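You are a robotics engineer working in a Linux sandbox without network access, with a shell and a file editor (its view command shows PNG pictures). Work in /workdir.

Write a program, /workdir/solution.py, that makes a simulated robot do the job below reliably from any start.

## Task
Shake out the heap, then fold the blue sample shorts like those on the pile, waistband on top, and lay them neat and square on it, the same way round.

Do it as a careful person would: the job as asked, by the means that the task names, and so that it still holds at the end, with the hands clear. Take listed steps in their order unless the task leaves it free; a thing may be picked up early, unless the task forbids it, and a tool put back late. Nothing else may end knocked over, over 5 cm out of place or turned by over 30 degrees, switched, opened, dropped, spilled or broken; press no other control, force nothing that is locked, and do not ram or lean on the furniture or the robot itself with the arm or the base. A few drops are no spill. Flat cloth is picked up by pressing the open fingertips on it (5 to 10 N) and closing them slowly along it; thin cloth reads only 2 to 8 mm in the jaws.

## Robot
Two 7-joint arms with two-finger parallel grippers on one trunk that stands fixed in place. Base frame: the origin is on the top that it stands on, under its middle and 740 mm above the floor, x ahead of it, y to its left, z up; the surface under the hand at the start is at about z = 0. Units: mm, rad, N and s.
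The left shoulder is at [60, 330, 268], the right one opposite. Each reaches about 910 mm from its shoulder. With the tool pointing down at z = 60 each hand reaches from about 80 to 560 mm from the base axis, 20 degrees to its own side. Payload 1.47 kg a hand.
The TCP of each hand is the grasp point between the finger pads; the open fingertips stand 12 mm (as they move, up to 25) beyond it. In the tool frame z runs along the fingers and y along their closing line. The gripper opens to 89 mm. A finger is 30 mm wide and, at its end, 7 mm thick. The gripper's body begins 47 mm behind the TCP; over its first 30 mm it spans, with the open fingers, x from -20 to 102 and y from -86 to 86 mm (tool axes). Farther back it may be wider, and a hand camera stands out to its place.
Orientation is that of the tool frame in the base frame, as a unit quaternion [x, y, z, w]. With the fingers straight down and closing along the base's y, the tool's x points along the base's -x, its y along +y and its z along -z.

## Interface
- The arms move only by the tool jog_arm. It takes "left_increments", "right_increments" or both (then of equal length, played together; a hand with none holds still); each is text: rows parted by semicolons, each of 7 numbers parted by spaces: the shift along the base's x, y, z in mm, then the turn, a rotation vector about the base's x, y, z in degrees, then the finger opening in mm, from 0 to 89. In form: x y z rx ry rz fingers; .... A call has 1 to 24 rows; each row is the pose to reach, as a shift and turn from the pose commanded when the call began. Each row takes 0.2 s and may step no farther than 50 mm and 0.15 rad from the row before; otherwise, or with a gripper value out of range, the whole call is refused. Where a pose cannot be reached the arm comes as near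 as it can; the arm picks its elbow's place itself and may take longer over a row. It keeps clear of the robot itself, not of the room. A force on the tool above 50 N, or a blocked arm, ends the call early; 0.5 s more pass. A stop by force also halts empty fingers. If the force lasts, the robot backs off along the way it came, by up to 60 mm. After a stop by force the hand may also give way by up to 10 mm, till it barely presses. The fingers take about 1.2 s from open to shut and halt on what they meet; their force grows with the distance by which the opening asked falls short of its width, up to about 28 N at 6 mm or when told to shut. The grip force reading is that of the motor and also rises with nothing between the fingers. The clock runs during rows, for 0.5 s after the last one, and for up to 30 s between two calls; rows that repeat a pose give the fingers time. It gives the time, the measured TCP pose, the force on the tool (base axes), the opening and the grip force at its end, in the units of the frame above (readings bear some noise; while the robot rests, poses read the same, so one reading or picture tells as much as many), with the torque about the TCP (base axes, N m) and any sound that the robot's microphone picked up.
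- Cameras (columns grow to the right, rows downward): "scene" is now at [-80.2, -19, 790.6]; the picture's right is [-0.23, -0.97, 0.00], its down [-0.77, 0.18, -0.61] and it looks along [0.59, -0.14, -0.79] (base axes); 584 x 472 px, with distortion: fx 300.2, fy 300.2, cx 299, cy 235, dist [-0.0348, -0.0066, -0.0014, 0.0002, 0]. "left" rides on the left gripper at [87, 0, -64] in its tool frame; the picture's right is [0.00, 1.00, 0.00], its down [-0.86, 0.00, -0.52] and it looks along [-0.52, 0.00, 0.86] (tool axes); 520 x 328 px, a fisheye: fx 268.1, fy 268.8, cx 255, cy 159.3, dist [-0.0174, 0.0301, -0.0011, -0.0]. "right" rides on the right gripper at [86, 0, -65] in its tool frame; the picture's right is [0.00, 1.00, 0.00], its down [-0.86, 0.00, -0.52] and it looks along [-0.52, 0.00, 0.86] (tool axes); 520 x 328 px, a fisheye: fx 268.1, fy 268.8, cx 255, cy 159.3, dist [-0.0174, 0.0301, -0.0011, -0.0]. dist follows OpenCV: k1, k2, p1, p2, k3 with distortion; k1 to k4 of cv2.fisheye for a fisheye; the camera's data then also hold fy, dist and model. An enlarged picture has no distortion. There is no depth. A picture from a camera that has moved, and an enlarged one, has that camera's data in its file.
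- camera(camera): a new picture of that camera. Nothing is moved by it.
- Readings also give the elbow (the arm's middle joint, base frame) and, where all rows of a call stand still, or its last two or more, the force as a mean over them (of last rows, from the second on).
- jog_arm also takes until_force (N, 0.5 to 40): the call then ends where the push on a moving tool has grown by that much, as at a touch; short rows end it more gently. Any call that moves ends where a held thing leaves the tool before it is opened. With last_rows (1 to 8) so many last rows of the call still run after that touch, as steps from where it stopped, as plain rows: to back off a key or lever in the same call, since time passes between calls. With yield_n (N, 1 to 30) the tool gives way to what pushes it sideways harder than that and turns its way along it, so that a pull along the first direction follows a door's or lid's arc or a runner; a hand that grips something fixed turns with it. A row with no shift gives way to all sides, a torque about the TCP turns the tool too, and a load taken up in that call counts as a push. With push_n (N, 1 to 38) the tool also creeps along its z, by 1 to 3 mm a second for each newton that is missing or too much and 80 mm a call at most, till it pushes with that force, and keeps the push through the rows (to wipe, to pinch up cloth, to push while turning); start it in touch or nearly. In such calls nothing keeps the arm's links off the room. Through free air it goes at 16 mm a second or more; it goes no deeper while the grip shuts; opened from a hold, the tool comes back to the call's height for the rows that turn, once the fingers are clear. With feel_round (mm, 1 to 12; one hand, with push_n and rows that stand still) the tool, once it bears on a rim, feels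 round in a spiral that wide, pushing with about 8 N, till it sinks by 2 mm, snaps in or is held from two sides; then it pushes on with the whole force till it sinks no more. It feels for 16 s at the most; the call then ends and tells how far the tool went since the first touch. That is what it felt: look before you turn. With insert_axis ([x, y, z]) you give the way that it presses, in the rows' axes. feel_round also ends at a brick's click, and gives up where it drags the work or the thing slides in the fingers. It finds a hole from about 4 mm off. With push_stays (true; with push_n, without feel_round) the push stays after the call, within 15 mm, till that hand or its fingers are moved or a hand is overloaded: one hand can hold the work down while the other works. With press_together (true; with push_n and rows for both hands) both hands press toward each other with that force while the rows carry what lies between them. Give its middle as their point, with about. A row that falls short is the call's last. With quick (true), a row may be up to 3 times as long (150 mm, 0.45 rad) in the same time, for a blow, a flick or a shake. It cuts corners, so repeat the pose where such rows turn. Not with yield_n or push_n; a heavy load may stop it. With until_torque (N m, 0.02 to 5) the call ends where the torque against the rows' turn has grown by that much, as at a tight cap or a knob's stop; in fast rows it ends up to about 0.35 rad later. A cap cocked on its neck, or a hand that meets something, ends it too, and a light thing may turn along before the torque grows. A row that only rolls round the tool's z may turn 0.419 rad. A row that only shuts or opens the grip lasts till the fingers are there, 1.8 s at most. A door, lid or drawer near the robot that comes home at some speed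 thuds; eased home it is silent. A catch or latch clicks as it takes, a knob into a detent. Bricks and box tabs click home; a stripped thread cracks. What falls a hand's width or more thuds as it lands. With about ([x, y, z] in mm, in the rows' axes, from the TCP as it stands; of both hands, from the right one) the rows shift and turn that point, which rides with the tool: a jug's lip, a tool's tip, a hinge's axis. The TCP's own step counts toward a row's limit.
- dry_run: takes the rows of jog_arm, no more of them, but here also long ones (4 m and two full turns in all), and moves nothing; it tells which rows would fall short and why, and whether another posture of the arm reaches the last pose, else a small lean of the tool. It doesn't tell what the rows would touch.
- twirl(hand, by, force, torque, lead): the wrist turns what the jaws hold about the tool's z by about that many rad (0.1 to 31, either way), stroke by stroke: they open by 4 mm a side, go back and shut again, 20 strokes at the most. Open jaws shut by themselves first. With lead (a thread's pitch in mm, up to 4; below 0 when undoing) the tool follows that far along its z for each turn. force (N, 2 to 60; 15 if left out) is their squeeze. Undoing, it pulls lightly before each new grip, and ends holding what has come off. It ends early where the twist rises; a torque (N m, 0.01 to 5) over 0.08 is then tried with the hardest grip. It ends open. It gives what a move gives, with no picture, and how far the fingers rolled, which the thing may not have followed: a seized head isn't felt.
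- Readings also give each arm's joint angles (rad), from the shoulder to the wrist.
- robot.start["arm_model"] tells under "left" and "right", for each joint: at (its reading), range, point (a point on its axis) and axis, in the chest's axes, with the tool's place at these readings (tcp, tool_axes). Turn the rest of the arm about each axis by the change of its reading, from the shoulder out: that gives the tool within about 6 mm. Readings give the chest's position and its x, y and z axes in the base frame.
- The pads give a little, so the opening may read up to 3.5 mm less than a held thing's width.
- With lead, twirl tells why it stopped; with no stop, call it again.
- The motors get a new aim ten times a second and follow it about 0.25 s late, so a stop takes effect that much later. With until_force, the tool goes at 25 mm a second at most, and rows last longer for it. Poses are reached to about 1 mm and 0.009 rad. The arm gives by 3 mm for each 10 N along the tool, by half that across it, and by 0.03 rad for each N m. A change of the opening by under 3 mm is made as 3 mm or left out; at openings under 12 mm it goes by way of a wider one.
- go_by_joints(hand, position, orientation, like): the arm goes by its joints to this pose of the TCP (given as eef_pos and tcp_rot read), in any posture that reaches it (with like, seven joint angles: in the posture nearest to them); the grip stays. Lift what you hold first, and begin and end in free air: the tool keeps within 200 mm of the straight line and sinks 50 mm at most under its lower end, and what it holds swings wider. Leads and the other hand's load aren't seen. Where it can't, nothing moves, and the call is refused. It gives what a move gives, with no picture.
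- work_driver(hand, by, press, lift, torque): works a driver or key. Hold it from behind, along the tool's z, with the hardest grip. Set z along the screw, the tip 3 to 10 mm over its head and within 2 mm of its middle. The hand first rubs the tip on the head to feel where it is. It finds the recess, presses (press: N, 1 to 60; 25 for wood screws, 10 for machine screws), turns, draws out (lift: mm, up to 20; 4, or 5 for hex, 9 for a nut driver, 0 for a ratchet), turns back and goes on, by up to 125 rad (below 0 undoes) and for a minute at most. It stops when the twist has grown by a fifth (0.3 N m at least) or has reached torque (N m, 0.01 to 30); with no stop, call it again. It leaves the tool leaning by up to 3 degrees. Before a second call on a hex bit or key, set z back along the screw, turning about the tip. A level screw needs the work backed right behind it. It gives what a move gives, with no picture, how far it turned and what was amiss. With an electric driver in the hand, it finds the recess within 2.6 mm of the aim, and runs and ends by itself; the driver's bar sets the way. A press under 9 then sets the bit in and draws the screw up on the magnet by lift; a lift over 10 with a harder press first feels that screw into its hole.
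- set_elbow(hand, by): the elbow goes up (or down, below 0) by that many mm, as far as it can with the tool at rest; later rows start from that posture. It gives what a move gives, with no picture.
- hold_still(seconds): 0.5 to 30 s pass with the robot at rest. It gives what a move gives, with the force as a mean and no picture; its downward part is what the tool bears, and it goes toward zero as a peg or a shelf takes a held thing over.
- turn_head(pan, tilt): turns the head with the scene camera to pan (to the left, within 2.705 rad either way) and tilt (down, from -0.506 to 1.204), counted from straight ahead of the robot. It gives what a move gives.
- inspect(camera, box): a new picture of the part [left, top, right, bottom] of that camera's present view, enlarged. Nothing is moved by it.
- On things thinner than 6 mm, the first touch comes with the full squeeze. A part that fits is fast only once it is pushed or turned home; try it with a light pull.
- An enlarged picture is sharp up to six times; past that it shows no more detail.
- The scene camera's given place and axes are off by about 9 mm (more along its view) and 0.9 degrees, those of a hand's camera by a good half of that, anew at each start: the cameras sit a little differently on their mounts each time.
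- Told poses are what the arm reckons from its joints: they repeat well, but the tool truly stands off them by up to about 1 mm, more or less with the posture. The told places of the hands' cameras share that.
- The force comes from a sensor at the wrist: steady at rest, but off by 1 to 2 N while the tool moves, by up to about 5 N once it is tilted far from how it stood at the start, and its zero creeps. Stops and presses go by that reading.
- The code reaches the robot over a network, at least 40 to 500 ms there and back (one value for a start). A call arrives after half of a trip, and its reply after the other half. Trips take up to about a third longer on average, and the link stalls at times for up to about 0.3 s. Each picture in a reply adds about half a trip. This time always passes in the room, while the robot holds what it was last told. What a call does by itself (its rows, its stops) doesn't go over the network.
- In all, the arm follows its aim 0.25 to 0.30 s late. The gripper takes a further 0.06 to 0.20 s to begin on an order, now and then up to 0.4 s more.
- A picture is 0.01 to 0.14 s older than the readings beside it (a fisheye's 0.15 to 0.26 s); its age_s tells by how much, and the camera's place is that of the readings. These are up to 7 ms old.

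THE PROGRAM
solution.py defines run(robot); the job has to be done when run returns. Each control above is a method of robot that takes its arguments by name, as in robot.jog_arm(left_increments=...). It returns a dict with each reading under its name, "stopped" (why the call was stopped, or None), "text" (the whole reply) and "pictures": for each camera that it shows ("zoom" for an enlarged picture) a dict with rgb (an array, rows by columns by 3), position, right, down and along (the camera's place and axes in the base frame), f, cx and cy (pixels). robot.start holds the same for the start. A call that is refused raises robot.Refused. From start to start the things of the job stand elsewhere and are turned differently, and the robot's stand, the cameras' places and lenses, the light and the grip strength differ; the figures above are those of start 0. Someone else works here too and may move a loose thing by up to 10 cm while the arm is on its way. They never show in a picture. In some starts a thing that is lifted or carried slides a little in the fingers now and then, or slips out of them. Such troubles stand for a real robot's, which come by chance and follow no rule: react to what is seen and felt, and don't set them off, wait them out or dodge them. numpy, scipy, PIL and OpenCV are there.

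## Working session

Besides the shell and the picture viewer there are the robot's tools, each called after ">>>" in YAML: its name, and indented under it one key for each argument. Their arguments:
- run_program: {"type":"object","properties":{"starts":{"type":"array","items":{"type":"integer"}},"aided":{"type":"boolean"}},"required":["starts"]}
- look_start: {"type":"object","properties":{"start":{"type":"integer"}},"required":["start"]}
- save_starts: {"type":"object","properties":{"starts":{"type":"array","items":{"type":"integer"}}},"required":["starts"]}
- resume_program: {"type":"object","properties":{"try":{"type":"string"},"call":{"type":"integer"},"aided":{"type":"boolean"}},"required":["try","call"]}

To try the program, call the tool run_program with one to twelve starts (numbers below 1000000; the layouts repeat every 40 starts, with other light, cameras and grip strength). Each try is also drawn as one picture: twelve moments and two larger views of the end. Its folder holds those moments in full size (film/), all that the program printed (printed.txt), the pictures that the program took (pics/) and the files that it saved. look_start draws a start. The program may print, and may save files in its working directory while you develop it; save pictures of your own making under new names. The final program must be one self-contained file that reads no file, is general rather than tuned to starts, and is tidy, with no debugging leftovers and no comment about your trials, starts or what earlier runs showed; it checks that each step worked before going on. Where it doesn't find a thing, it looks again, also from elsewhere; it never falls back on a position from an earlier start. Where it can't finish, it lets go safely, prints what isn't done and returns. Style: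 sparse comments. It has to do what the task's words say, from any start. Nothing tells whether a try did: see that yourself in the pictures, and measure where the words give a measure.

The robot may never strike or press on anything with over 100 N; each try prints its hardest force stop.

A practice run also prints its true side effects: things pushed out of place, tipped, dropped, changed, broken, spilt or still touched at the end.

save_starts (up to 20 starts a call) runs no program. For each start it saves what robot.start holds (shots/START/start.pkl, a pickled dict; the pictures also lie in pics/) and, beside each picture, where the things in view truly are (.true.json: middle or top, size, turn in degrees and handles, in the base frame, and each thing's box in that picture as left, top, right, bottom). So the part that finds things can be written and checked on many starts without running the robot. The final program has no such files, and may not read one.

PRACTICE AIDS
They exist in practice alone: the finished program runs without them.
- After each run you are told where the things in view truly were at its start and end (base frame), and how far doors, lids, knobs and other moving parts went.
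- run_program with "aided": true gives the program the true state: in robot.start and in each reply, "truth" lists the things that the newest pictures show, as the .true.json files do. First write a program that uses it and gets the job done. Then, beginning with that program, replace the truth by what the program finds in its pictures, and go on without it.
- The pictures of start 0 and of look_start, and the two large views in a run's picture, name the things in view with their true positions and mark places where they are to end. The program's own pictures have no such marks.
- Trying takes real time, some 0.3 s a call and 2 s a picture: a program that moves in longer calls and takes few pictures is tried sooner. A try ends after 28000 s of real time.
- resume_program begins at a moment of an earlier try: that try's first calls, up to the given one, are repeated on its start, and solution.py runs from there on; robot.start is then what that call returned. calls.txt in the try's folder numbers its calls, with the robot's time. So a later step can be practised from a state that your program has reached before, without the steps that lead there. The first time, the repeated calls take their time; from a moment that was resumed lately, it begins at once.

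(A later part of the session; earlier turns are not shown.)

```bash
cd /workdir && cat src/e_job.py
```

```text
# ---------------------------------------------------------------- the job

INSET = 16          # how far inside an edge the fingers close
FOLD = 222          # from the waistband to the crosswise fold
MAX_STEPS = 40
PACKET = np.array([259., 230.])
HEM_SPAN = 480
TRAIL = 260         # how far behind the hands the lowest part comes to lie
HIGH = 730          # height of the hand that the cloth hangs from
CATCH = 66          # opening of the hand that catches its tip
WAY_DOWN = ((100, 265, 40), (55, 170, 35), (-66, 78, 25), (-101, 72, 22))   # y on the pile, height, lean


def tip_of(points):
    """The lowest end of a cloud of points, level with its very end."""
    bottom = np.partition(points[:, 2], 5)[5]
    ends = points[points[:, 2] <= bottom + 4]
    end = ends[np.argmin(np.linalg.norm(ends - np.median(ends, 0), axis=1))]
    return at(points[np.linalg.norm(points - end, axis=1) < 28].mean(0), bottom)


class Job:
    """Each step looks at the lying shorts, does one thing and returns the next step with the frame it left them in."""

    def __init__(self, robot):
        self.robot, self.arms = robot, Arms(robot)
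        self.pile = None
        self.holds, self.missed = [], []

    def get_ready(self):
        arms = self.arms
        arms.unwind('left', (450, 300, 300))
        start, rotation = arms.position('right'), arms.rotation('right')
        clear = np.array([600., -400., 330.])
        arms.jog({'right': [(start + (clear - start) * t, rotation, OPEN) for t in (1 / 3, 2 / 3, 1, 1)]}, quick=True)
        arms.unwind('right', clear)
        self.eye = Eye(self.robot)
        for spots in (((560, 20, 190), (560, -330, 190)), ((430, 250, 170), (430, -150, 220)), PARKED.values()):
            arms.move({h: [(p, bearing(h, p), 0, OPEN)] for h, p in zip(HANDS, spots)}, step=120, hold=2)
            for hand in HANDS:
                self.eye.sight_fingers(arms.position(hand), arms.rotation(hand), arms.width(hand))
        self.eye.calibrate()
        log('fix', np.degrees(self.eye.fix[:3]) * 10, self.eye.fix[3:], len(self.eye.sightings))  # DEV

    def search(self, look, thing):
        """What a look finds; failing that, it looks again with the head turned."""
        found = look()
        for gaze in (*GAZES[1:], GAZES[0]):
            if found:
                break
            self.eye.turn(*gaze)
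            found = look()
        if not found:
            raise Stuck(f'{thing} could not be found')
        return found

    def survey(self):
        """Finds the table and the pile, or sees that the pile still lies where it did."""
        cam = self.eye.whole()
        blue, green, red = colours(cam, self.eye.tint)
        bare = largest(from_above(cam, green | blue, 0))
        table = self.arms.table = self.arms.table or Table(bare)
        pile = from_above(cam, red, 34) & (table.local(MAP_XY) > 0).all(-1)
        pile = cv2.morphologyEx(pile.astype(np.uint8), cv2.MORPH_OPEN, disc(4)) > 0
        if self.pile:
            moved = (pile & (self.room.pile < -18)) | (from_above(cam, green, 34) & (self.room.pile > 18))
            if moved.sum() * CELL ** 2 < 1200:
                return self.pile
            frames = [Frame(self.pile.point(x, y), self.pile.yaw + turn)
                      for x, y in np.mgrid[-120:121:15, -120:121:15].reshape(2, -1).T for turn in range(-32, 33, 8)]
        elif pile.any():
            frames = frames_over(largest(pile), FOLDED, range(0, 360, 4))
        else:
            return None
        frame, misfit = fit_outline(pile, FOLDED, frames, hidden=from_above(cam, blue, 34))
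        log('table', table.origin, table.yaw, table.wall, 'pile', frame.origin, frame.yaw, misfit)  # DEV
        if misfit > 8:
            return self.pile
        self.pile, self.room = frame, Room(self.arms, bare, frame)
        self.cam0 = cam; save_job(self)  # DEV
        return frame

    def lying(self):
        surface = np.dstack([MAP_XY, self.room.ground + 7])
        return self.search(lambda: self.eye.shape(surface, self.room.view), 'the shorts')

    def hanging(self):
        """Points of the hanging cloth: their depth under the hands and their offset to the left."""
        hands = self.arms.shut()
        top = np.mean([self.arms.position(h) for h in hands], 0)
        left = self.arms.middle().y if len(hands) == 2 else way(heading(top - self.eye.told['position']) + 90)
        grid = np.stack(np.mgrid[40:600:5, -280:281:5], -1)
        surface = top + grid @ np.array([-UP, left])
        cam = self.eye.close_up(surface[::8, ::8].reshape(-1, 3))
        points = grid[largest(sample(cam, colours(cam, self.eye.tint)[0], surface) > 0.5)]
        if len(points) < 300:
            raise Retry('the shorts do not hang in view')
        return points

    def pinch(self, spots):
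        """Pinches at {hand: (point, face)}, and remembers where the fingers came up empty."""
        try:
            self.arms.pinch({h: (self.room.on_ground(p), face, 44) for h, (p, face) in spots.items()})
        except Missed:
            self.missed += [p for h, (p, _) in spots.items() if not self.arms.holds(h)]
            raise
        self.missed = []

    def misses_near(self, points):
        return sum((np.linalg.norm(points - p, axis=1) < 70 for p in self.missed), np.zeros(len(points)))

    def pinch_spots(self, shape, bulk):
        """For each place on the outline: where to pinch it, and a surcharge. A thick heap seems larger than it is."""
        far = np.maximum(0, -(shape.inward * unit(shape.edge - self.eye.told['position'][:2])).sum(1))
        misses = self.misses_near(shape.edge)
        spots = shape.edge + (INSET + 6 * far + bulk * (8 + 22 * far) + 12 * misses)[:, None] * shape.inward
        spots, deeper = self.room.off_edges(spots, shape.inward)
        return spots, 25 * misses + 0.7 * deeper

    def shake_out(self, widest):
        """Lifts the cloth over the table with both hands, draws it taut, shakes it and eases it to that span."""
        arms = self.arms
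        needs = dict(under=[(0, 0)], holds=[level(45, widest + 60, 520), level(-45, widest + 60, 440)])
        _, place = self.room.arrange([(None, yaw, (yaw / 15) ** 2, needs) for yaw in range(-40, 41, 10)])
        arms.lift(160, step=80)
        arms.across(place, [level(0, min(arms.span(), widest), 520)], step=80, hold=1)
        arms.stretch(widest + 80)
        arms.shake(ease=max(0, arms.span() - widest))
        snap_hang(self)  # DEV

    def lay(self, ways, step, drift=0, **needs):
        """Takes the cloth that hangs from both hands along the best of the ways down, toward the robot, and lets go.

        Each way is a list of (x, z) with further needs. The frame returned has its x toward the trailing edge."""
        arms, options = self.arms, []
        for way_down, more in ways:
            stations = [level(x, min(arms.span(), 390 + x), z) for x, z in way_down]
            options += [(stations, yaw, (yaw / 20) ** 2, dict(needs, holds=stations, **more)) for yaw in range(-60, 61, 6)]
        (start, *way_down), place = self.room.arrange(options)
        log('lay', start['left'], place.origin, place.yaw)  # DEV
        arms.across(place, [{h: at(p, 470) for h, p in start.items()}, start], step=70, hold=4)
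        arms.across(place, [self.room.raised(place, station) for station in way_down], step=step)
        arms.let_go(HANDS, -drift * place.x)
        return place

    def take_up(self, shape, wish, bulk=0.2):
        """Lifts the cloth by one point; returns the hand that holds it."""
        spots, cost = self.pinch_spots(shape, bulk)
        cost = np.array([cost + wish + self.room.lone_cost(hand, spots) for hand in HANDS])
        which, i = np.unravel_index(np.argmin(cost), cost.shape)
        hand = HANDS[which]
        log('take one %.2f' % shape.share)  # DEV
        snap_shape(shape, 'lie', [spots[i]])  # DEV
        self.pinch({hand: (spots[i], easy_face(hand, spots[i], heading(shape.inward[i])))})
        self.arms.lift(220, step=80)
        return hand

    def hang_from(self, holder, place):
        """Lets the cloth hang from one hand, while the other one lets go beside it, and shakes it."""
        arms, free = self.arms, OTHER[holder]
        route = {holder: [(place.point(0, 0, HIGH), 90 * SIDE[holder], 0, 0)]}
        if arms.holds(free):
            route[free] = [from_side(free, place.point(0, SIDE[free] * 0.4 * arms.span(), HIGH - 0.8 * arms.span()), 0)]
        arms.carry(route, step=70)
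        if arms.holds(free):
            arms.set_opening(free, CATCH)
        arms.move({free: [from_side(free, place.point(60, SIDE[free] * 230, 300), CATCH)]}, step=100)
        arms.shake()

    def lowest_tip(self, holder):
        """Where the hanging cloth ends, by its outlines seen from the head and from the free hand."""
        arms, eye, free = self.arms, self.eye, OTHER[holder]
        top = arms.position(holder)
        tip = top - min(self.hanging()[:, 0].max(), 580) * UP
        points = top + np.mgrid[-150:151:4, -150:151:4, -630:-150:4].reshape(3, -1).T
        views = []  # DEV
        for x in (65, -65):
            arms.move({free: [from_side(free, at(top, tip[2] + 55) + [x, SIDE[free] * 180, 0], CATCH)]}, hold=2)
            cam = eye.from_hand(free)
            views.append((cam, _TRUTH[0]))  # DEV
            points = carve(points, cam, colours(cam, eye.hand_tints[free])[0], 2)
            if x > 0 and len(points):
                cam = eye.close_up(points[::20], 5)
                views.append((cam, _TRUTH[0]))  # DEV
                points = carve(points, cam, colours(cam, eye.tint)[0], 8)
            if len(points) < 200:
                save_views(self, holder, views, None)  # DEV
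                raise Retry('the shorts do not hang in view')
            tip = tip_of(points)
        views.append((eye.from_hand(free), _TRUTH[0]))  # DEV
        tip = save_views(self, holder, views, tip)  # DEV
        return tip

    def catch_tip(self, holder):
        """Takes the lowest tip of the hanging cloth with the free hand."""
        arms, free = self.arms, OTHER[holder]
        for rise in (14, 20, 28):
            grip = self.lowest_tip(holder) + rise * UP
            arms.move({free: [from_side(free, grip + [0, SIDE[free] * back, 0], CATCH) for back in (100, 0)]}, step=30, hold=1)
            hand_photo(self, free, 'at')  # DEV
            arms.set_opening(free, 0)
            log('CATCH', rise, 'w', arms.width(free), 'g', arms.last[free + '_grip_force'])  # DEV
            if arms.holds(free):
                return
            arms.move({free: [from_side(free, grip + [0, SIDE[free] * back, 0], CATCH) for back in (0, 180)]})
        raise Retry('the hanging tip could not be caught')

    def shake_open(self, holder):
        """Passes the cloth from hand to hand by its lowest tip, till it hangs from both outer hem corners.

        Hung by any corner, a hem corner is lowest."""
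        arms = self.arms
        _, place = self.room.arrange([(None, 0, 0, dict(under=[(0, 0)]))], near=(420, -50))
        for _ in range(6):
            self.hang_from(holder, place)
            snap_hang(self)  # DEV
            self.catch_tip(holder)
            length = np.linalg.norm(arms.position('left') - arms.position('right'))
            span = min(length - 25, HEM_SPAN)
            arms.carry({h: [(place.point(0, side * span / 2, 520), 90 * side, 0, 0)] for h, side in SIDES}, step=60, hold=1)
            if length > 490:
                arms.shake()
            snap_hang(self)  # DEV
            if length > 490:
                points = self.hanging()
                bottom = [points[np.abs(points[:, 1] - y) < 8, 0].max(initial=0) for y in (-110, -55, 0, 55, 110)]
                log('BOTTOM', round(length), bottom)  # DEV
                if min(bottom) > 255 and 'regrasp' not in _STOP:
                    return points
            if arms.last['clock'] > _LIMIT[0]: raise Stuck('time')  # DEV
            holder = OTHER[holder]
        raise Retry('the shorts do not open')

    def lay_by_hems(self, points):
        """Lays the shorts that hang from their hems so that the waistband lies free."""
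        length = min(points[:, 0].max(), 350)
        # Drawn in over the table's edge, the lowest part cannot tuck under.
        ways = [([(x, 420), (x, length - 115), (70, length - 115), (0, LOW)],
                 dict(beyond=[(x - 60, y) for y in (-130, 0, 130)])) for x in range(380, 570, 60)]
        cloth = points[::len(points) // 60] * [(TRAIL + 20) / points[:, 0].max(), 1]
        self.holds.append('hems')
        return self.lay(ways, 42, cloth=cloth, pairs=[[(TRAIL, 125), (TRAIL, -125)]])

    def waist_hold(self, shape, expected):
        """Where left and right pinch the ends of the waistband and to which side the legs lie, or None."""
        ends = shape.waistband(expected)
        repeats = len(list(takewhile('waist'.__eq__, self.holds[::-1])))
        if ends is None or shape.share < (0.42, 0.7, 0.85, np.inf)[repeats] or self.misses_near(ends).max() > 1:
            return None
        along = unit(ends[1] - ends[0])
        down, inward = along @ [[0, 1], [-1, 0]], np.array([along, -along])
        spots = ends + 18 * inward + 24 * down + 10 * self.misses_near(ends)[:, None] * (inward + down)
        spots, _ = self.room.off_edges(spots, inward)
        cost, side = min((self.room.pair_cost(*spots[::side]), side) for side in (1, -1))
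        log('waist cost', round(cost), round(gap(*ends)), round(gap(*spots)))  # DEV
        return (spots[::side], side) if cost < 200 and gap(*spots) > 175 else None

    def spread(self, shape, spots, side):
        """Takes both ends of the waistband and draws the shorts out flat, the legs away from the robot."""
        log('take waist %.2f' % shape.share, round(gap(*spots)), 'side', side)  # DEV
        snap_shape(shape, 'lie', spots)  # DEV
        hold = {h: at(p, 0) for h, p in zip(HANDS, spots)}
        faces = line_faces([hold, {h: np.array(p) for h, p in level(400, 260, 0).items()}])
        self.pinch({h: (p, faces[h]) for h, p in zip(HANDS, spots)})
        self.holds.append('waist')
        self.shake_out(300)
        # Shorts that were turned over are let go from higher up, or the waistband would curl under.
        last, drift = ((35, 80), 45) if side < 0 else ((0, LOW), 0)
        return self.halve, self.lay([([(460, 415), (365, 380), (70, 105), last], {})], 28, drift,
                                    cloth=scatter(WHOLE) - [25, 0], pairs=[[(-10, 0), (320, 0)]],
                                    bare=[(320, y) for y in (-70, 0, 70)])

    def open_out(self, shape, frame):
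        """Spreads the shorts by their waistband if it lies free; otherwise shakes them open first."""
        if frame is None:
            frame, self.holds = Frame((0, 0), 0), ['nothing']
        x, y = frame.local(shape.edge).T
        last = self.holds[-1]
        expected = (last == 'hems') & (x > x.max() - 120) | (last == 'waist') & (x < x.min() + 100)
        hold = self.waist_hold(shape, expected)
        if hold:
            return self.spread(shape, *hold)
        wish = 250 * np.maximum(0, shape.fill - 0.29) + 40 * maximum_filter1d(shape.band, 31, mode='wrap')
        if last != 'nothing':
            wish += (x if last == 'hems' else -x) / 3 - np.abs(y) / 2
        holder = self.take_up(shape, wish, np.clip((0.55 - shape.share) / 0.25, 0.2, 1))
        return self.open_out, self.lay_by_hems(self.shake_open(holder))

    def close_legs(self, frame, hems):
        """Slides the inner hem corner of one leg up to that of the other; returns the y of their joint."""
        corners = frame.local(hems)
        mover = np.argmax(np.linalg.norm(corners - [corners[:, 0].max(), 0], axis=1))
        side = (1, -1)[mover]
        x, y = corners[1 - mover]
        joint = y if abs(y) < 35 else 0
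        spot = frame.world(corners[mover] + [-25, side * 25])
        hand = min(HANDS, key=lambda h: self.room.pinch_cost(h, spot[:2]))
        shift = frame.point(max(x, corners[mover, 0]), joint + side * 8) - at(hems[mover], 0)
        self.arms.slide(hand, self.room.on_ground(spot), easy_face(hand, spot, frame.yaw), shift)
        return joint + side * 4

    def middle_line(self, shape, frame):
        """The frame of the open shorts, on the centre seam, and the inner corners of their hems."""
        left, right = (shape.corner(frame.point(-15, y), 55) for y in (145, -145))
        frame = Frame((left + right) / 2, heading(left - right) - 90)
        frame = shape.stitches.centre_seam(frame) or frame
        return Frame(frame.point(shape.crossing(frame, 0), 0), frame.yaw)

    def halve(self, shape, frame):
        """Lifts the open shorts by their middle line, so that the halves hang together, and lays them down."""
        joint = None
        for slides in range(4):
            frame = self.middle_line(shape, frame)
            hems = shape.inner_hems(frame, joint)
            x, y = frame.local(hems).T
            snap_shape(shape, 'open', hems, lines=[frame.world(WHOLE)])  # DEV
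            log('hems', x, y)  # DEV
            if shape.share < 0.72 or x.min() < 300 or x.max() < 330 or np.abs(y).max() > 130:
                raise Retry('the shorts do not lie flat')
            if 'halve' in _STOP: return None, None  # DEV
            if gap(*hems) < 26:
                break
            if slides == 3:
                raise Retry('the legs do not stay together')
            joint = self.close_legs(frame, hems)
            shape = self.lying()
        top = frame.local(shape.waist)
        top = top[(np.abs(top) < [45, 30]).all(1), 0]
        waist = frame.point(INSET + max(0, np.median(top) if len(top) > 9 else 0), 0)
        return self.stack, self.hang_halves(waist, frame.point(x.min() - 26, y.mean()))

    def hang_halves(self, waist, legs):
        arms, hold = self.arms, Frame((20, 10), 8)

        def stations(hands, span):
            return [{h: hold.point(x, y, z) for h, x in zip(hands, (0, span))}
                    for y, z in ((280, 260), (45, LOW + 5), (0, LOW))]

        options = []
        for hands, side in ((HANDS, -1), (HANDS[::-1], 1)):
            pinch = self.room.pair_cost(*(waist[:2], legs[:2])[::-side])
            needs = dict(cloth=scatter(HALF), grips=[(FOLD, 195), (FOLD, 22)], holds=stations(hands, 335))
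            options += [(hands, yaw, pinch + (wrap(yaw + 90 - self.pile.yaw) / 20) ** 2, needs)
                        for yaw in range(0, side * 121, side * 10)]
        hands, frame = self.room.arrange(options)
        spots = {h: self.room.on_ground(p) for h, p in zip(hands, (waist, legs))}
        faces = line_faces([spots] + [{h: frame.point(*s[h]) for h in HANDS} for s in stations(hands, 335)])
        arms.pinch({h: (spots[h], faces[h], opening) for h, opening in zip(hands, (44, 65))})
        log('widths waist %.1f legs %.1f' % tuple(arms.width(h) for h in hands))  # DEV
        arms.lift(200)
        start = stations(hands, arms.span())[0]
        arms.across(frame, [{h: at(p, 380) for h, p in start.items()}])
        arms.stretch(380)
        arms.shake()
        start, *way_down = stations(hands, arms.span())
        arms.across(frame, [start], hold=5)
        arms.across(frame, [self.room.raised(frame, s) for s in way_down], step=25)
        arms.let_go(HANDS)
        return frame

    def stack(self, shape, frame):
        """Lifts the halved shorts by the crosswise fold and draws them onto the pile, waistband on top."""
        arms, pile = self.arms, self.pile
        frame, misfit = fit_outline(shape.mask, HALF, frames_over(shape.mask, HALF, frame.yaw + np.arange(-30, 31, 5)))
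        astray = -lookup(depth_map(polygon_mask(frame.world(HALF))), shape.edge).min()
        fold = FOLD + np.median([shape.crossing(frame, y) for y in range(20, 121, 20)])
        x, y = frame.local(shape.cells).T
        inner, outer = np.percentile(y[np.abs(x - fold) < 15], [0.5, 99.5])
        # A slightly slanted fold swings legs that lie too narrow outward.
        slant = np.clip((254 - np.percentile(y, 99.9)) / 3.3, 0, 5)
        spots = {'left': self.room.on_ground(frame.point(fold + slant, outer - 26)),
                 'right': self.room.on_ground(frame.point(fold - slant, inner + 20))}
        log('half misfit %.1f astray %d fold %d width %d %d slant %.1f' % (misfit, astray, fold, inner, outer, slant))  # DEV
        snap_half(self, frame, shape=shape)  # DEV
        if misfit > 10 or astray > 35:
            raise Retry('the halves do not lie on each other')
        span = gap(*spots.values())

        def station(y, z):
            return {'left': (span - 100, y - slant, z), 'right': (-100, y + slant, z)}

        stations = [station(y, z) for y, z, _ in WAY_DOWN]
        leans = [lean * pile.y for *_, lean in WAY_DOWN]
        faces = line_faces([spots] + [{h: pile.point(*s[h]) for h in HANDS} for s in stations])
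        arms.pinch({h: (spots[h], faces[h], 58) for h in HANDS})
        arms.lift(320, step=40)
        pile = self.survey()
        arms.across(pile, [station(-60, 340)], step=40, hold=3)
        arms.across(pile, [station(WAY_DOWN[0][0], 310), stations[0]], leans[:1] * 2, step=30, hold=5)
        arms.across(pile, stations[1:], leans[1:], step=20)
        arms.let_go(HANDS)
        return self.inspect, pile

    def packet(self):
        surface = np.dstack([MAP_XY, np.full(MAP_XY.shape[:2], PILE_TOP + 15)])
        return self.eye.shape(surface, self.room.pile > -90, thickness=18)

    def inspect(self, *_):
        """Accepts the folded shorts if they have the pile's outline, size and place."""
        shape = self.packet()
        if shape is None:
            raise Retry('the shorts do not lie on the pile')
        snap_packet(self, shape)  # DEV
        xy = self.pile.local(shape.cells)
        proud = np.array([-xy.min(0), xy.max(0)]) - PACKET / 2
        frame, misfit = fit_outline(shape.mask, FOLDED, [self.pile])
        astray = -lookup(depth_map(polygon_mask(frame.world(FOLDED))), shape.edge).min()
        log('packet', proud.ravel(), 'misfit %.1f astray %d turn %.1f' % (misfit, astray, frame.yaw - self.pile.yaw))  # DEV
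        if proud.max() > 13 or min(proud.min(), proud.sum(0).min()) < -21 or abs(frame.yaw - self.pile.yaw) > 6:
            raise Retry('the folded shorts are not square with the pile')
        if misfit > 8 or astray > 14:
            raise Retry('the fold is not neat')
        return None, None

    def put_down(self):
        """Gets whatever still hangs from a hand safely onto the table, and clears the hands."""
        arms = self.arms
        for _ in range(3):
            holding = [h for h in HANDS if arms.holds(h)]
            if all(arms.position(h)[2] < 130 and lookup(self.room.top, arms.position(h)) > 0 for h in holding):
                break
            hand = max(holding, key=lambda h: arms.position(h)[2])
            with suppress(Retry, self.robot.Refused):
                arms.let_go([OTHER[hand]])
                arms.lift(max(400, arms.position(hand)[2]))
                needs = dict(under=[(0, 0)], bare=[(-60, 0), (60, 0), (0, -60), (0, 60)], holds=[{hand: (0, 0, 100)}])
                _, place = self.room.arrange([(None, 0, 0, needs)], near=(420, -150))
                arms.carry({hand: [(place.point(0, 0, z), bearing(hand, place.origin), 0, 0) for z in (600, 110)]})
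        with suppress(self.robot.Refused):
            arms.let_go(HANDS)

    def work(self):
        self.get_ready()
        step, frame, misses = self.open_out, None, 0
        for _ in range(MAX_STEPS):
            self.search(self.survey, 'the pile')
            log('STEP', step.__name__, 'after call', _CALLS[0], 't', self.arms.last['clock'])  # DEV
            if self.arms.last['clock'] > _LIMIT[0] and step == self.open_out: raise Stuck('time')  # DEV
            try:
                step, frame = step(self.lying(), frame)
                misses = 0
            except (Retry, self.robot.Refused) as trouble:
                print(f'Trying again: {trouble}.')
                log('RETRY', trouble)  # DEV
                misses += 1
                lies_open = step == self.halve and not self.arms.shut()
                self.put_down()
                if not isinstance(trouble, Missed) or misses > 2:
                    step, frame = self.open_out, frame if lies_open else None
            if step is None:
                return
        raise Stuck('the shorts did not come to lie neatly')


def run(robot):
    robot = Counted(robot)  # DEV
    job = Job(robot)
    try:
        job.work()
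    except Exception as trouble:
        import traceback; log(traceback.format_exc())  # DEV
        job.put_down()
        print(f'Not done: the shorts are not folded on the pile, as {trouble}.')
    else:
        print('The shorts lie folded on the pile.')
```

```bash
cd /workdir && cat tmp/tw.py; echo ------; cat tmp/t7.py; echo ------; cat tmp/t6.py; echo -----; cat tmp/fake.py; echo ----; cat tmp/x4.py tmp/sum.sh tmp/seq.py tmp/mo.py tmp/ed.py; ls
```

```text
exec(open('/workdir/tmp/tv.py').read().split("if __name__")[0])
def silhouette(cam, tint):
    grey = cv2.GaussianBlur(np.log(cam['rgb'].sum(-1, dtype=np.float32) + 10), (0, 0), 1)
    behind = cv2.morphologyEx(grey, cv2.MORPH_CLOSE, np.ones((121, 121)))
    return colours(cam, tint)[0], (grey < behind - 0.65) & (chroma(cam)[..., 0] - tint[0] < 0.4)
def lowest_sight(cam, tint, top, dbg=None):
    drop, x = np.mgrid[-130:110:1., -200:201:1.]
    plane = np.dstack([top[0] + x, top[1] + 0 * x, cam['position'][2] - drop])
    blue, dark = (sample(cam, m, plane) > 0.5 for m in silhouette(cam, tint))
    mask = cv2.morphologyEx((blue | dark & (drop < 35)).astype(np.uint8), cv2.MORPH_OPEN, disc(5))
    count, labels = cv2.connectedComponents(mask)
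    votes = np.bincount(labels[blue & (np.abs(x) < 110) & (drop < -40)], minlength=count)
    votes[0] = 0
    cloth = (votes > 0.2 * votes.max())[labels]
    if dbg is not None:
        im=sample(cam,cam['rgb'],plane)[...,::-1]; im=np.clip(im*170/np.percentile(im,70),0,255).astype(np.uint8).copy()
        cs,_=cv2.findContours(cloth.astype(np.uint8),cv2.RETR_LIST,cv2.CHAIN_APPROX_NONE); cv2.drawContours(im,cs,-1,(0,255,0),1); dbg.append(im)
    if votes.max() < 100: return None
    bottom = drop[cloth].max()
    _, ends = cv2.connectedComponents((cloth & (drop > bottom - 9)).astype(np.uint8))
    end = ends == ends[cloth & (drop == bottom)][0]
    if dbg is not None: cv2.circle(im,(int(x[end].mean()+200),int(bottom+130)),5,(0,255,255),1)
    return np.array([top[0] + x[end].mean(), top[1], cam['position'][2] - bottom])
def meet(rays):
    A=[np.eye(3)-np.outer(d,d) for o,d in rays]
    return np.linalg.solve(sum(A),sum(a@o for a,(o,d) in zip(A,rays)))
if __name__=='__main__':
    ims=[]
    for f in sorted(glob.glob('/workdir/runs/'+sys.argv[1]+'/v*_tip.pkl')):
        d=gett(f); top=d['top']; tint=d['hand_tints'][OTHER[d['holder']]]; rays=[]; out=[]
        hv=[(c,t) for c,t in d['views'] if c.get('model')=='fisheye'][:2]
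        if len(hv)<2: continue
        for c,t in hv:
            p=lowest_sight(c,tint,top,ims)
            if p is None: continue
            o=np.array(c['position']); rays.append((o,unit(p-o)))
            C=np.array(t['own_corners']); q=C[np.argmin(C[:,2])]; q2=o+(q-o)*(top[1]-o[1])/(q[1]-o[1]); out.append((p-q2)[::2]); cv2.circle(ims[-1],(int(q2[0]-top[0]+200),int(o[2]-q2[2]+130)),3,(0,0,255),-1)
        if len(rays)==2 and gap(rays[0][0],rays[1][0])>20: print(f[14:],'L',round(top[2]-q[2]),*out,'tri',meet(rays)-q,'old',d['tip']-q)
    ims=[cv2.resize(i,(240,144),interpolation=cv2.INTER_AREA) for i in ims]; ims+=[ims[0]*0]*(-len(ims)%8)
    cv2.imwrite('/workdir/tmp/a.jpg',np.vstack([np.hstack(ims[i:i+8]) for i in range(0,len(ims),8)]),[1,92])
------
exec(open('/workdir/tmp/t6.py').read().split("if __name__=='__main__':\n  for s")[0])
K={}; exec(open('/workdir/tmp/k2.py').read().split("if __name__=='__main__':\n  for tip")[0],K)
np.set_printoptions(precision=1,suppress=True,linewidth=200)
hand_photo=lambda *a:None
for s in [int(a) for a in sys.argv[1:]]:
    j=synth(s); log=print; Q={h:np.array([0,0,0,1.5,0,1.2,0]) for h in HANDS}; last={h:(PARKED[h],j.arms.rotation(h)) for h in HANDS}
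    def log_jog(a,g):
        for h in g:
            p0,r0=last[h]; d=(a.rotation(h)*r0.inv()).as_rotvec()
            for t in np.linspace(0,1,6)[1:]: Q[h],e,pts=K['ik2'](h,p0+(a.position(h)-p0)*t,Rot.from_rotvec(d*t)*r0,Q[h])
            last[h]=a.position(h),a.rotation(h)
            print(h[0],'t%.1f'%a.last['clock'],a.position(h).round(),'face %d'%a.stance(h)[0],a.stance(h)[1][:2].round(),'q',Q[h],'e%d'%e,'wall %d'%a.clearance(pts[3]),'apart %d'%arms_apart({h:(a.position(h),*a.stance(h)) for h in HANDS}))
    def tip(holder):
        top=j.arms.position(holder); t=top-[20,10,560]; free=OTHER[holder]
        for x in (65,-65): print(j.arms.move({free: [from_side(free, at(top, t[2] + 55) + [x, SIDE[free] * 180, 0], CATCH)]}, hold=2))
        return t
    j.lowest_tip=tip; j.hanging=lambda:np.array([(d,y) for d in range(40,370,5) for y in range(-140,141,5)])
    _STOP[:]=['regrasp']; _LIMIT[0]=45
    j.arms.move({'left':[((480,-180,220),-50,0,0)]})
    try: j.shake_open('left')
    except (Stuck,Retry) as e: print(e)
------
exec(open('/workdir/tmp/fake.py').read().split("if __name__=='__main__':\n  for folder")[0])
P={0: ([239.0, 113.0], 153.0), 1: ([234.0, 145.0], 150.0), 2:([371,298],91), 3: ([306.0, 154.0], 82.0), 4: ([306.0, 280.0], 74.0), 5: ([288.0, 97.0], 146.0), 6: ([399.0, 283.0], 100.0), 7: ([325.0, 227.0], 66.0), 8: ([213.0, 167.0], 135.0), 9: ([255.0, 119.0], 116.0), 10: ([301.0, 263.0], 67.0), 11: ([214.0, 157.0], 159.0), 12: ([197.0, 114.0], 134.0), 13: ([325.0, 274.0], 73.0), 14: ([185.0, 159.0], 140.0), 15: ([332.0, 199.0], 108.0), 16: ([208.0, 138.0], 157.0), 17: ([228.0, 178.0], 135.0), 18: ([275.0, 134.0], 128.0), 19: ([303.0, 99.0], 129.0), 20: ([223.0, 139.0], 117.0), 21: ([259.0, 114.0], 142.0), 22: ([316.0, 148.0], 105.0), 23: ([224.0, 175.0], 138.0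), 24: ([253.0, 130.0], 123.0), 25: ([217.0, 174.0], 132.0), 27: ([176.0, 139.0], 144.0), 28: ([268.0, 100.0], 138.0), 29: ([214.0, 80.0], 142.0), 30: ([295.0, 148.0], 134.0), 31: ([304.0, 124.0], 142.0), 32: ([321.0, 201.0], 67.0), 33: ([206.0, 128.0], 136.0), 34: ([185.0, 114.0], 135.0), 35: ([313.0, 160.0], 93.0), 36: ([310.0, 218.0], 76.0), 37: ([200.0, 112.0], 139.0), 38: ([288.0, 120.0], 144.0), 39: ([301.0, 83.0], 131.0)}
B=(2,3,4,6,7,10,13,15,22,26,32,35,36)
def synth(s):
    j=Job(Fake()); t=Table.__new__(Table); Frame.__init__(t,*(((560,-388),90) if s in B else ((810,-158),135))); t.wall=760 if s in B else 790
    j.arms.table=t; j.pile=Frame(*P[s]); j.room=Room(j.arms,np.ones((560,650),bool),j.pile); j.survey=lambda:j.pile
    return j
def flat(frame,poly):
    sh=Shape.__new__(Shape); sh.mask=polygon_mask(frame.world(poly)); sh.cells=MAP_XY[sh.mask]; sh.edge=outline(sh.mask); return sh
if __name__=='__main__':
  for s in ([int(a) for a in sys.argv[1:]] or P):
    j=synth(s); out=[]; log=lambda *a:out.append(' '.join(map(str,a))[:60]) if a[0][:5] in('BLOCK','twist') else None
    mins=[]
    def log_jog(a,g): mins.append((arms_apart({h:(a.position(h),*a.stance(h)) for h in HANDS}),*[np.linalg.norm(a.stance(h)[1]) for h in HANDS]))
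    try:
        hold={h:np.array(p) for h,p in level(400,260,0).items()}
        st=[level(x,265,z) for x,z in [(460, 415), (365, 380), (70, 105), (0,LOW)]]
        _,f=j.room.arrange([(None,yaw,(yaw/20)**2,dict(cloth=scatter(WHOLE) - [25, 0], pairs=[[(-10, 0), (320, 0)]],bare=[(320, y) for y in (-70, 0, 70)],holds=st)) for yaw in range(-60,61,6)])
        g=j.hang_halves(f.point(-5,0),f.point(330,0)); out.append('open %s %d half %s %d'%(f.origin[:2],f.yaw,g.origin[:2],g.yaw)); mins.clear()
        j.stack(flat(g,HALF*[1,0.95]),g)
    except Retry as e: out.append('RETRY '+str(e))
    print(s,' | '.join(out),'min %d'%min(m[0] for m in mins), 'lean',np.array(mins[-3][1:]))
-----
# a dry run of the motion code against a fake robot, with saved shapes for the looks
exec(open('/workdir/tmp/pol.py').read().split("if  __name__")[0])
import re,time
class Fake:
    class Refused(Exception): pass
    def __init__(s):
        s.r={'clock':0,'stopped':None,'text':''}
        for h in HANDS: s.r.update({h+'_eef_pos':PARKED[h],h+'_tcp_rot':tool_rotation(bearing(h,PARKED[h]),np.zeros(3)).as_quat(),h+'_width':89,h+'_grip_force':20,h+'_contact_force':[0,0,0],h+'_joint angles':[0]*7,h+'_elbow':[0,0,0]})
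        s.start=dict(s.r)
    def jog_arm(s,**k):
        for h in HANDS:
            if h+'_increments' in k:
                R=np.array([[float(v) for v in r.split()] for r in k[h+'_increments'].split(';')]); assert len(R)<=24
                d=np.linalg.norm(np.diff(np.vstack([[0]*3,R[:,:3]]),axis=0),axis=1).max(); assert d<=(150 if k.get('quick') else 50),d
                q=Rot.from_rotvec(np.vstack([[0]*3,R[:,3:6]]),degrees=True); a=(q[1:]*q[:-1].inv()).magnitude().max(); assert a<=(0.45 if k.get('quick') else 0.15),a
                s.r[h+'_eef_pos']=s.r[h+'_eef_pos']+R[-1,:3]; s.r[h+'_tcp_rot']=(q[-1]*Rot.from_quat(s.r[h+'_tcp_rot'])).as_quat(); s.r[h+'_width']=max(4,R[-1,6])
        s.r['clock']+=0.6+0.2*len(R); return dict(s.r)
log=lambda *a:None; log_jog=lambda *a:None; snap_shape=snap_hang=snap_half=lambda *a,**k:None
if __name__=='__main__':
  for folder in sys.argv[1:]:
    j=jobof('/workdir/runs/'+folder); j.robot=Fake(); t=j.arms.table; j.arms=j.room.arms=Arms(j.robot); j.arms.table=t
    j.hanging=lambda:np.array([(d,y) for d in range(40,370,5) for y in range(-140,141,5)])
    log=lambda *a:print('  ',*a); frame=None
    for f in sorted(glob.glob('/workdir/runs/'+folder+'/v*_lie.pkl')):
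        t0=time.time(); c=j.robot.r['clock']; step,frame=j.open_out(get(f),frame); print(f[-12:],step.__name__,j.holds,'%.1f s cpu, %.0f s'%(time.time()-t0,j.robot.r['clock']-c))
    log=lambda *a:None
----
_LIMIT[0] = 95; _STOP += ['aid', 'regrasp']
#!/bin/bash
# one-line story of each try of a batch
cd /workdir
for d in $(ls -d runs/$1_start* | sort -t t -k3 -n); do echo "== $d"; grep -E "^(STEP|RETRY|take|HANG|lay |variant|BLOCKED|widths|hems|half mis|end box|end true|packet|length|REPRESS)" $d/log.txt | sed -E 's/STEP open_out after call ([0-9]+) t ([0-9]+)\.[0-9]/o\1/; s/STEP ([a-z]+) after call ([0-9]+) t ([0-9]+)\.[0-9]/\U\1\E@\2 t\3/; s/take share //; s/ cost -?[0-9]+ len / L/; s/ \[0 0\]//; s/ +/ /g; s/\.\]/]/g; s/\. / /g; s/\[ /[/g' | tr '\n' ';' | sed 's/;/; /g'; echo; done
import cv2,glob,sys,numpy as np
H=int(sys.argv[1]); rows=[]
for r in sys.argv[2:]:
    fs=[f for f in sorted(glob.glob(f'/workdir/runs/{r}/v*.jpg')) if f[-7:-4] in('lie','ang','ist')]
    top,bot=[],[]
    for f in fs:
        im=cv2.imread(f); im=im[40:740,50:750] if 'lie' in f else im[40:740,50:750]
        im=cv2.resize(im,(H,H),interpolation=cv2.INTER_AREA)
        if 'lie' in f:
            if len(top)>len(bot): bot.append(im*0)
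            top.append(im)
        else: bot.append(im)
    for k in (top,bot): rows.append(np.hstack((k+[np.zeros((H,H,3),np.uint8)]*9)[:8]))
cv2.imwrite('/workdir/tmp/a.jpg',np.vstack(rows),[1,90])
import sys, cv2, numpy as np
# usage: mo.py cols height files...
c=int(sys.argv[1]); H=int(sys.argv[2]); ims=[]
for f in sys.argv[3:]:
    im=cv2.imread(f); im=cv2.resize(im,(int(im.shape[1]*H/im.shape[0]),H),interpolation=cv2.INTER_CUBIC if H>im.shape[0] else cv2.INTER_AREA)
    cv2.putText(im,f.split('/')[-1][:-4],(3,16),0,0.55,(0,255,255),1); ims.append(im)
rows=[np.hstack(ims[i:i+c]) for i in range(0,len(ims),c)]
W=max(r.shape[1] for r in rows)
cv2.imwrite('/workdir/tmp/a.jpg',np.vstack([np.pad(r,((0,0),(0,W-r.shape[1]),(0,0))) for r in rows]),[1,90])
def sub(p, pairs):
    s=open(p).read()
    for a,b in pairs:
        assert s.count(a)==1, (p, a, s.count(a))
        s=s.replace(a,b)
    open(p,'w').write(s)
__pycache__
build.sh
pics
runs
shots
solution.py
src
start0
tmp
```

```bash
cd /workdir && sed -n 55,100p src/b_vision.py; cat tmp/tv.py; cat tmp/k2.py | head -60; tmp/sum.sh 035 | cut -c1-400; ls runs | tail -14; nproc; free -g
```

```text
    return {**cam, **axes, 'position': cam['position'] + fix[3:]}


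def chroma(cam):
    rgb = cv2.GaussianBlur(cam['rgb'].astype(np.float32), (0, 0), 1.0) + 3
    return np.log(rgb[..., [0, 2]] / rgb[..., [1]])


def table_colour(cam):
    near = np.stack(np.mgrid[-50:400:5, -250:200:5, 0:1], -1)[:, :, 0]
    values = sample(cam, chroma(cam), near, np.nan).reshape(-1, 2)
    values = values[np.isfinite(values).all(1) & (values.sum(1) < -0.08) & (values[:, 0] < 0.03)]
    return np.median(values, 0)


def colours(cam, tint):
    """Masks of blue cloth, bare table and red cloth, told by their hue relative to the table's."""
    red, blue = np.moveaxis(chroma(cam) - tint, -1, 0)
    cool = red < 0.06
    return cool & (blue > 0.115), cool & (blue <= 0.115), (red > 0.45) & (blue > -0.27)


def disc(radius):
    n = 2 * int(round(radius / CELL)) + 1
    return cv2.getStructuringElement(cv2.MORPH_ELLIPSE, (n, n))


def largest(mask):
    mask = cv2.morphologyEx(mask.astype(np.uint8), cv2.MORPH_OPEN, disc(2))
    mask = cv2.morphologyEx(mask, cv2.MORPH_CLOSE, disc(4))
    count, labels, stats, _ = cv2.connectedComponentsWithStats(mask)
    return labels == 1 + np.argmax(stats[1:, 4]) if count > 1 else mask > 0


def outline(mask):
    """The outer contour, anticlockwise from above, in the base frame."""
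    contours, _ = cv2.findContours(mask.astype(np.uint8), cv2.RETR_EXTERNAL, cv2.CHAIN_APPROX_NONE)
    return max(contours, key=cv2.contourArea)[:, 0, ::-1] * CELL + MAP_LOW


def polygon_mask(corners):
    image = np.zeros(MAP_XY.shape[:2], np.uint8)
    cv2.fillPoly(image, [np.round((corners[:, :2] - MAP_LOW) / CELL * 8)[:, ::-1].astype(np.int32)], 1, shift=3)
    return image > 0


exec(open('/workdir/tmp/off.py').read())
dec=lambda c:{**c,'rgb':cv2.imdecode(c['rgb'],1)}
def gett(f):
    d=pickle.load(open(f,'rb')); d['views']=[(dec(c),t) for c,t in d['views']]; return d
def draw(d,tip,name=''):
    row=[]
    for c,t in d['views']:
        hand=c.get('model')=='fisheye'
        m=colours(c,d['hand_tints'][OTHER[d['holder']]] if hand else d['tint'])[0]
        im=c['rgb'][...,::-1].copy(); im=np.clip(im*150./max(60,np.percentile(im,70)),0,255).astype(np.uint8)
        cs,_=cv2.findContours(m.astype(np.uint8),cv2.RETR_LIST,cv2.CHAIN_APPROX_NONE); cv2.drawContours(im,cs,-1,(0,255,0),1)
        if t:
            for i,p in enumerate(t['own_corners']): cv2.circle(im,tuple(int(v) for v in project(c,p)),3,(0,0,255) if i<2 else (255,0,255),-1)
        if tip is not None: cv2.circle(im,tuple(int(v) for v in project(c,tip)),6,(0,255,255),2)
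        if hand: im=im[::-1,::-1]
        im=cv2.resize(im,(int(im.shape[1]*280/im.shape[0]),280),interpolation=cv2.INTER_AREA); im=np.pad(im[:,:444],((0,0),(0,max(0,444-im.shape[1])),(0,0)))
        row.append(im)
    row=np.hstack((row+[row[0]*0]*4)[:4]).copy(); cv2.putText(row,name,(3,18),0,0.6,(0,255,255),2); return row
if __name__=='__main__':
    rows=[]
    for a in sys.argv[1:]:
        r,k=a.split(':'); f=sorted(glob.glob(f'/workdir/runs/{r}/v*_tip.pkl'))[int(k)]; d=gett(f); rows.append(draw(d,d['tip'],a))
    cv2.imwrite('/workdir/tmp/a.jpg',np.vstack(rows),[1,90])
exec(open('/workdir/tmp/kin.py').read().split("if __name__")[0])
np.set_printoptions(precision=2,suppress=True,linewidth=200)
def way(d): return np.array([np.cos(np.radians(d)),np.sin(np.radians(d)),0])
UP=np.array([0,0,1.])
def tr(face,lean):
    up=Rot.from_matrix(np.column_stack([way(face),way(face-90),-UP])); return Rot.from_rotvec(np.cross(lean,UP),degrees=True)*up
def ik2(h,p,R,q0):
    def f(q):
        P,Q,_=fk(h,q); return np.r_[P-p,(Q*R.inv()).as_rotvec()*300,q[2]*2]
    rg=np.array(M[h]['range']); r=least_squares(f,np.clip(q0,rg[:,0]+.01,rg[:,1]-.01),bounds=(rg[:,0],rg[:,1]))
    return r.x,np.linalg.norm(r.fun[:6]),fk(h,r.x)[2]
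def go(h,p,face,lean):
    p=np.array(p,float); p0=np.array([450,330*(1 if h=='left' else -1),380.]); q=np.array([0,0,0,1.5,0,1.2,0])
    for t in np.linspace(0,1,12):
        q,e,pts=ik2(h,p0+(p-p0)*t,tr(face*t,lean*t*way(face)),q)
    print(h,p,'face',round(face),'lean',lean,'err %.1f'%e,q,'elbow',pts[3].round(),'wrist',pts[5].round())
if __name__=='__main__':
  for tip in ([420,-40],[470,-80]):
    for off in (0,-15,-30,-45):
      for lean in (90,105):
        for back in (0,130):
            a=azi('left',tip)+off
            go('left',np.array([*tip,260])-back*way(a),a,lean)
  for z in (750,800,850):
    for lean in (70,90): go('right',[420,-40,z],azi('right',[420,-40]),lean)
== runs/035_start80
o17; take one 0.29; RETRY the cloth slipped out of the fingers; o28; take one 0.36; HANG -H 518 23 300 476; RETRY the hanging tip could not be caught; o79; 
== runs/035_start82
o17; take one 0.27; HANG -- 458 192 58 307; HANG H- 424 45 224 35 283; HANG H- 52 531 512 347; HANG HH 479 45 34 365 361; 
== runs/035_start83
o17; take one 0.26; HANG -- 80 448 360 160; HANG -H 410 86 48 279 60; HANG -H 562 34 381 536; HANG HH 480 15 53 371 306; HANG H- 22 508 467 304; HANG HH 469 15 -8 315 314; 
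== runs/035_start85
o17; take one 0.29; BLOCKED wall right [475 -95 730]; RETRY the hands did not get where they should; o31; take one 0.24; BLOCKED wall right [475 -95 730]; RETRY the hands did not get where they should; o44; take one 0.24; HANG W- 374 281 92 4; BLOCKED wall right [411 -275 399]; HANG WH 351 41 276 58 12; 
== runs/035_start89
o17; take one 0.29; HANG -- 245 304 282 260; BLOCKED wall right [365 -259 483]; HANG -H 275 244 23 274 252; HANG -H 518 22 308 468; BLOCKED wall right [430 -218 610]; RETRY the hands did not get where they should; o62; 
== runs/035_start92
o17; take one 0.28; HANG -W 229 387 217 46; HANG HW 352 260 28 231 46; HANG H- 543 20 362 510; HANG HH 480 31 27 375 366; HANG -H 18 561 515 351; HANG HH 479 29 8 356 361; 
== runs/035_start94
o17; take one 0.29; HANG -- 240 299 284 248; HANG -H 273 240 20 272 236; HANG -H 521 27 348 483; HANG HH 479 44 22 283 379; HANG H- 28 570 530 369; HANG HH 479 52 30 372 391; 
== runs/035_start102
o17; take one 0.29; HANG -- 400 133 248 369; HANG -H 363 29 121 227 317; HANG -H 27 540 514 362; HANG HH 480 30 55 311 361; HANG H- 537 26 298 471; HANG -H 480 35 62 313 299; HANG -H 25 517 461 290; HANG HH 477 35 35 358 301; 
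== runs/035_start109
o17; take one 0.29; HANG -- 383 200 281 363; HANG H- 341 13 196 282 311; HANG H- 23 524 496 350; HANG H- 480 15 484 515 372; HANG H- 461 697 726 728; RETRY the shorts do not hang in view; o88; 
== runs/035_start113
o17; take one 0.26; HANG -- 474 222 51 322; HANG -H 431 24 105 19 262; HANG -H 20 542 524 356; HANG HH 479 24 28 370 380; HANG H- 549 25 337 519; HANG HH 479 44 29 374 372; 
== runs/035_start115
o17; take one 0.29; HANG -- 230 247 200 204; HANG -W 204 264 36 -4 114; HANG -H 537 16 349 513; RETRY the hanging tip could not be caught; o85; 
== runs/035_start116
o17; take one 0.28; HANG -- 473 207 46 329; HANG H- 435 24 120 46 263; HANG H- 25 525 507 359; HANG HH 479 24 32 374 375; HANG -H 555 23 348 526; HANG HH 480 8 32 369 357; 
034_start72
034_start75
035_start102
035_start109
035_start113
035_start115
035_start116
035_start80
035_start82
035_start83
035_start85
035_start89
035_start92
035_start94
2
               total        used        free      shared  buff/cache   available
Mem:               3           0           3           0           0           3
Swap:              0           0           0
```

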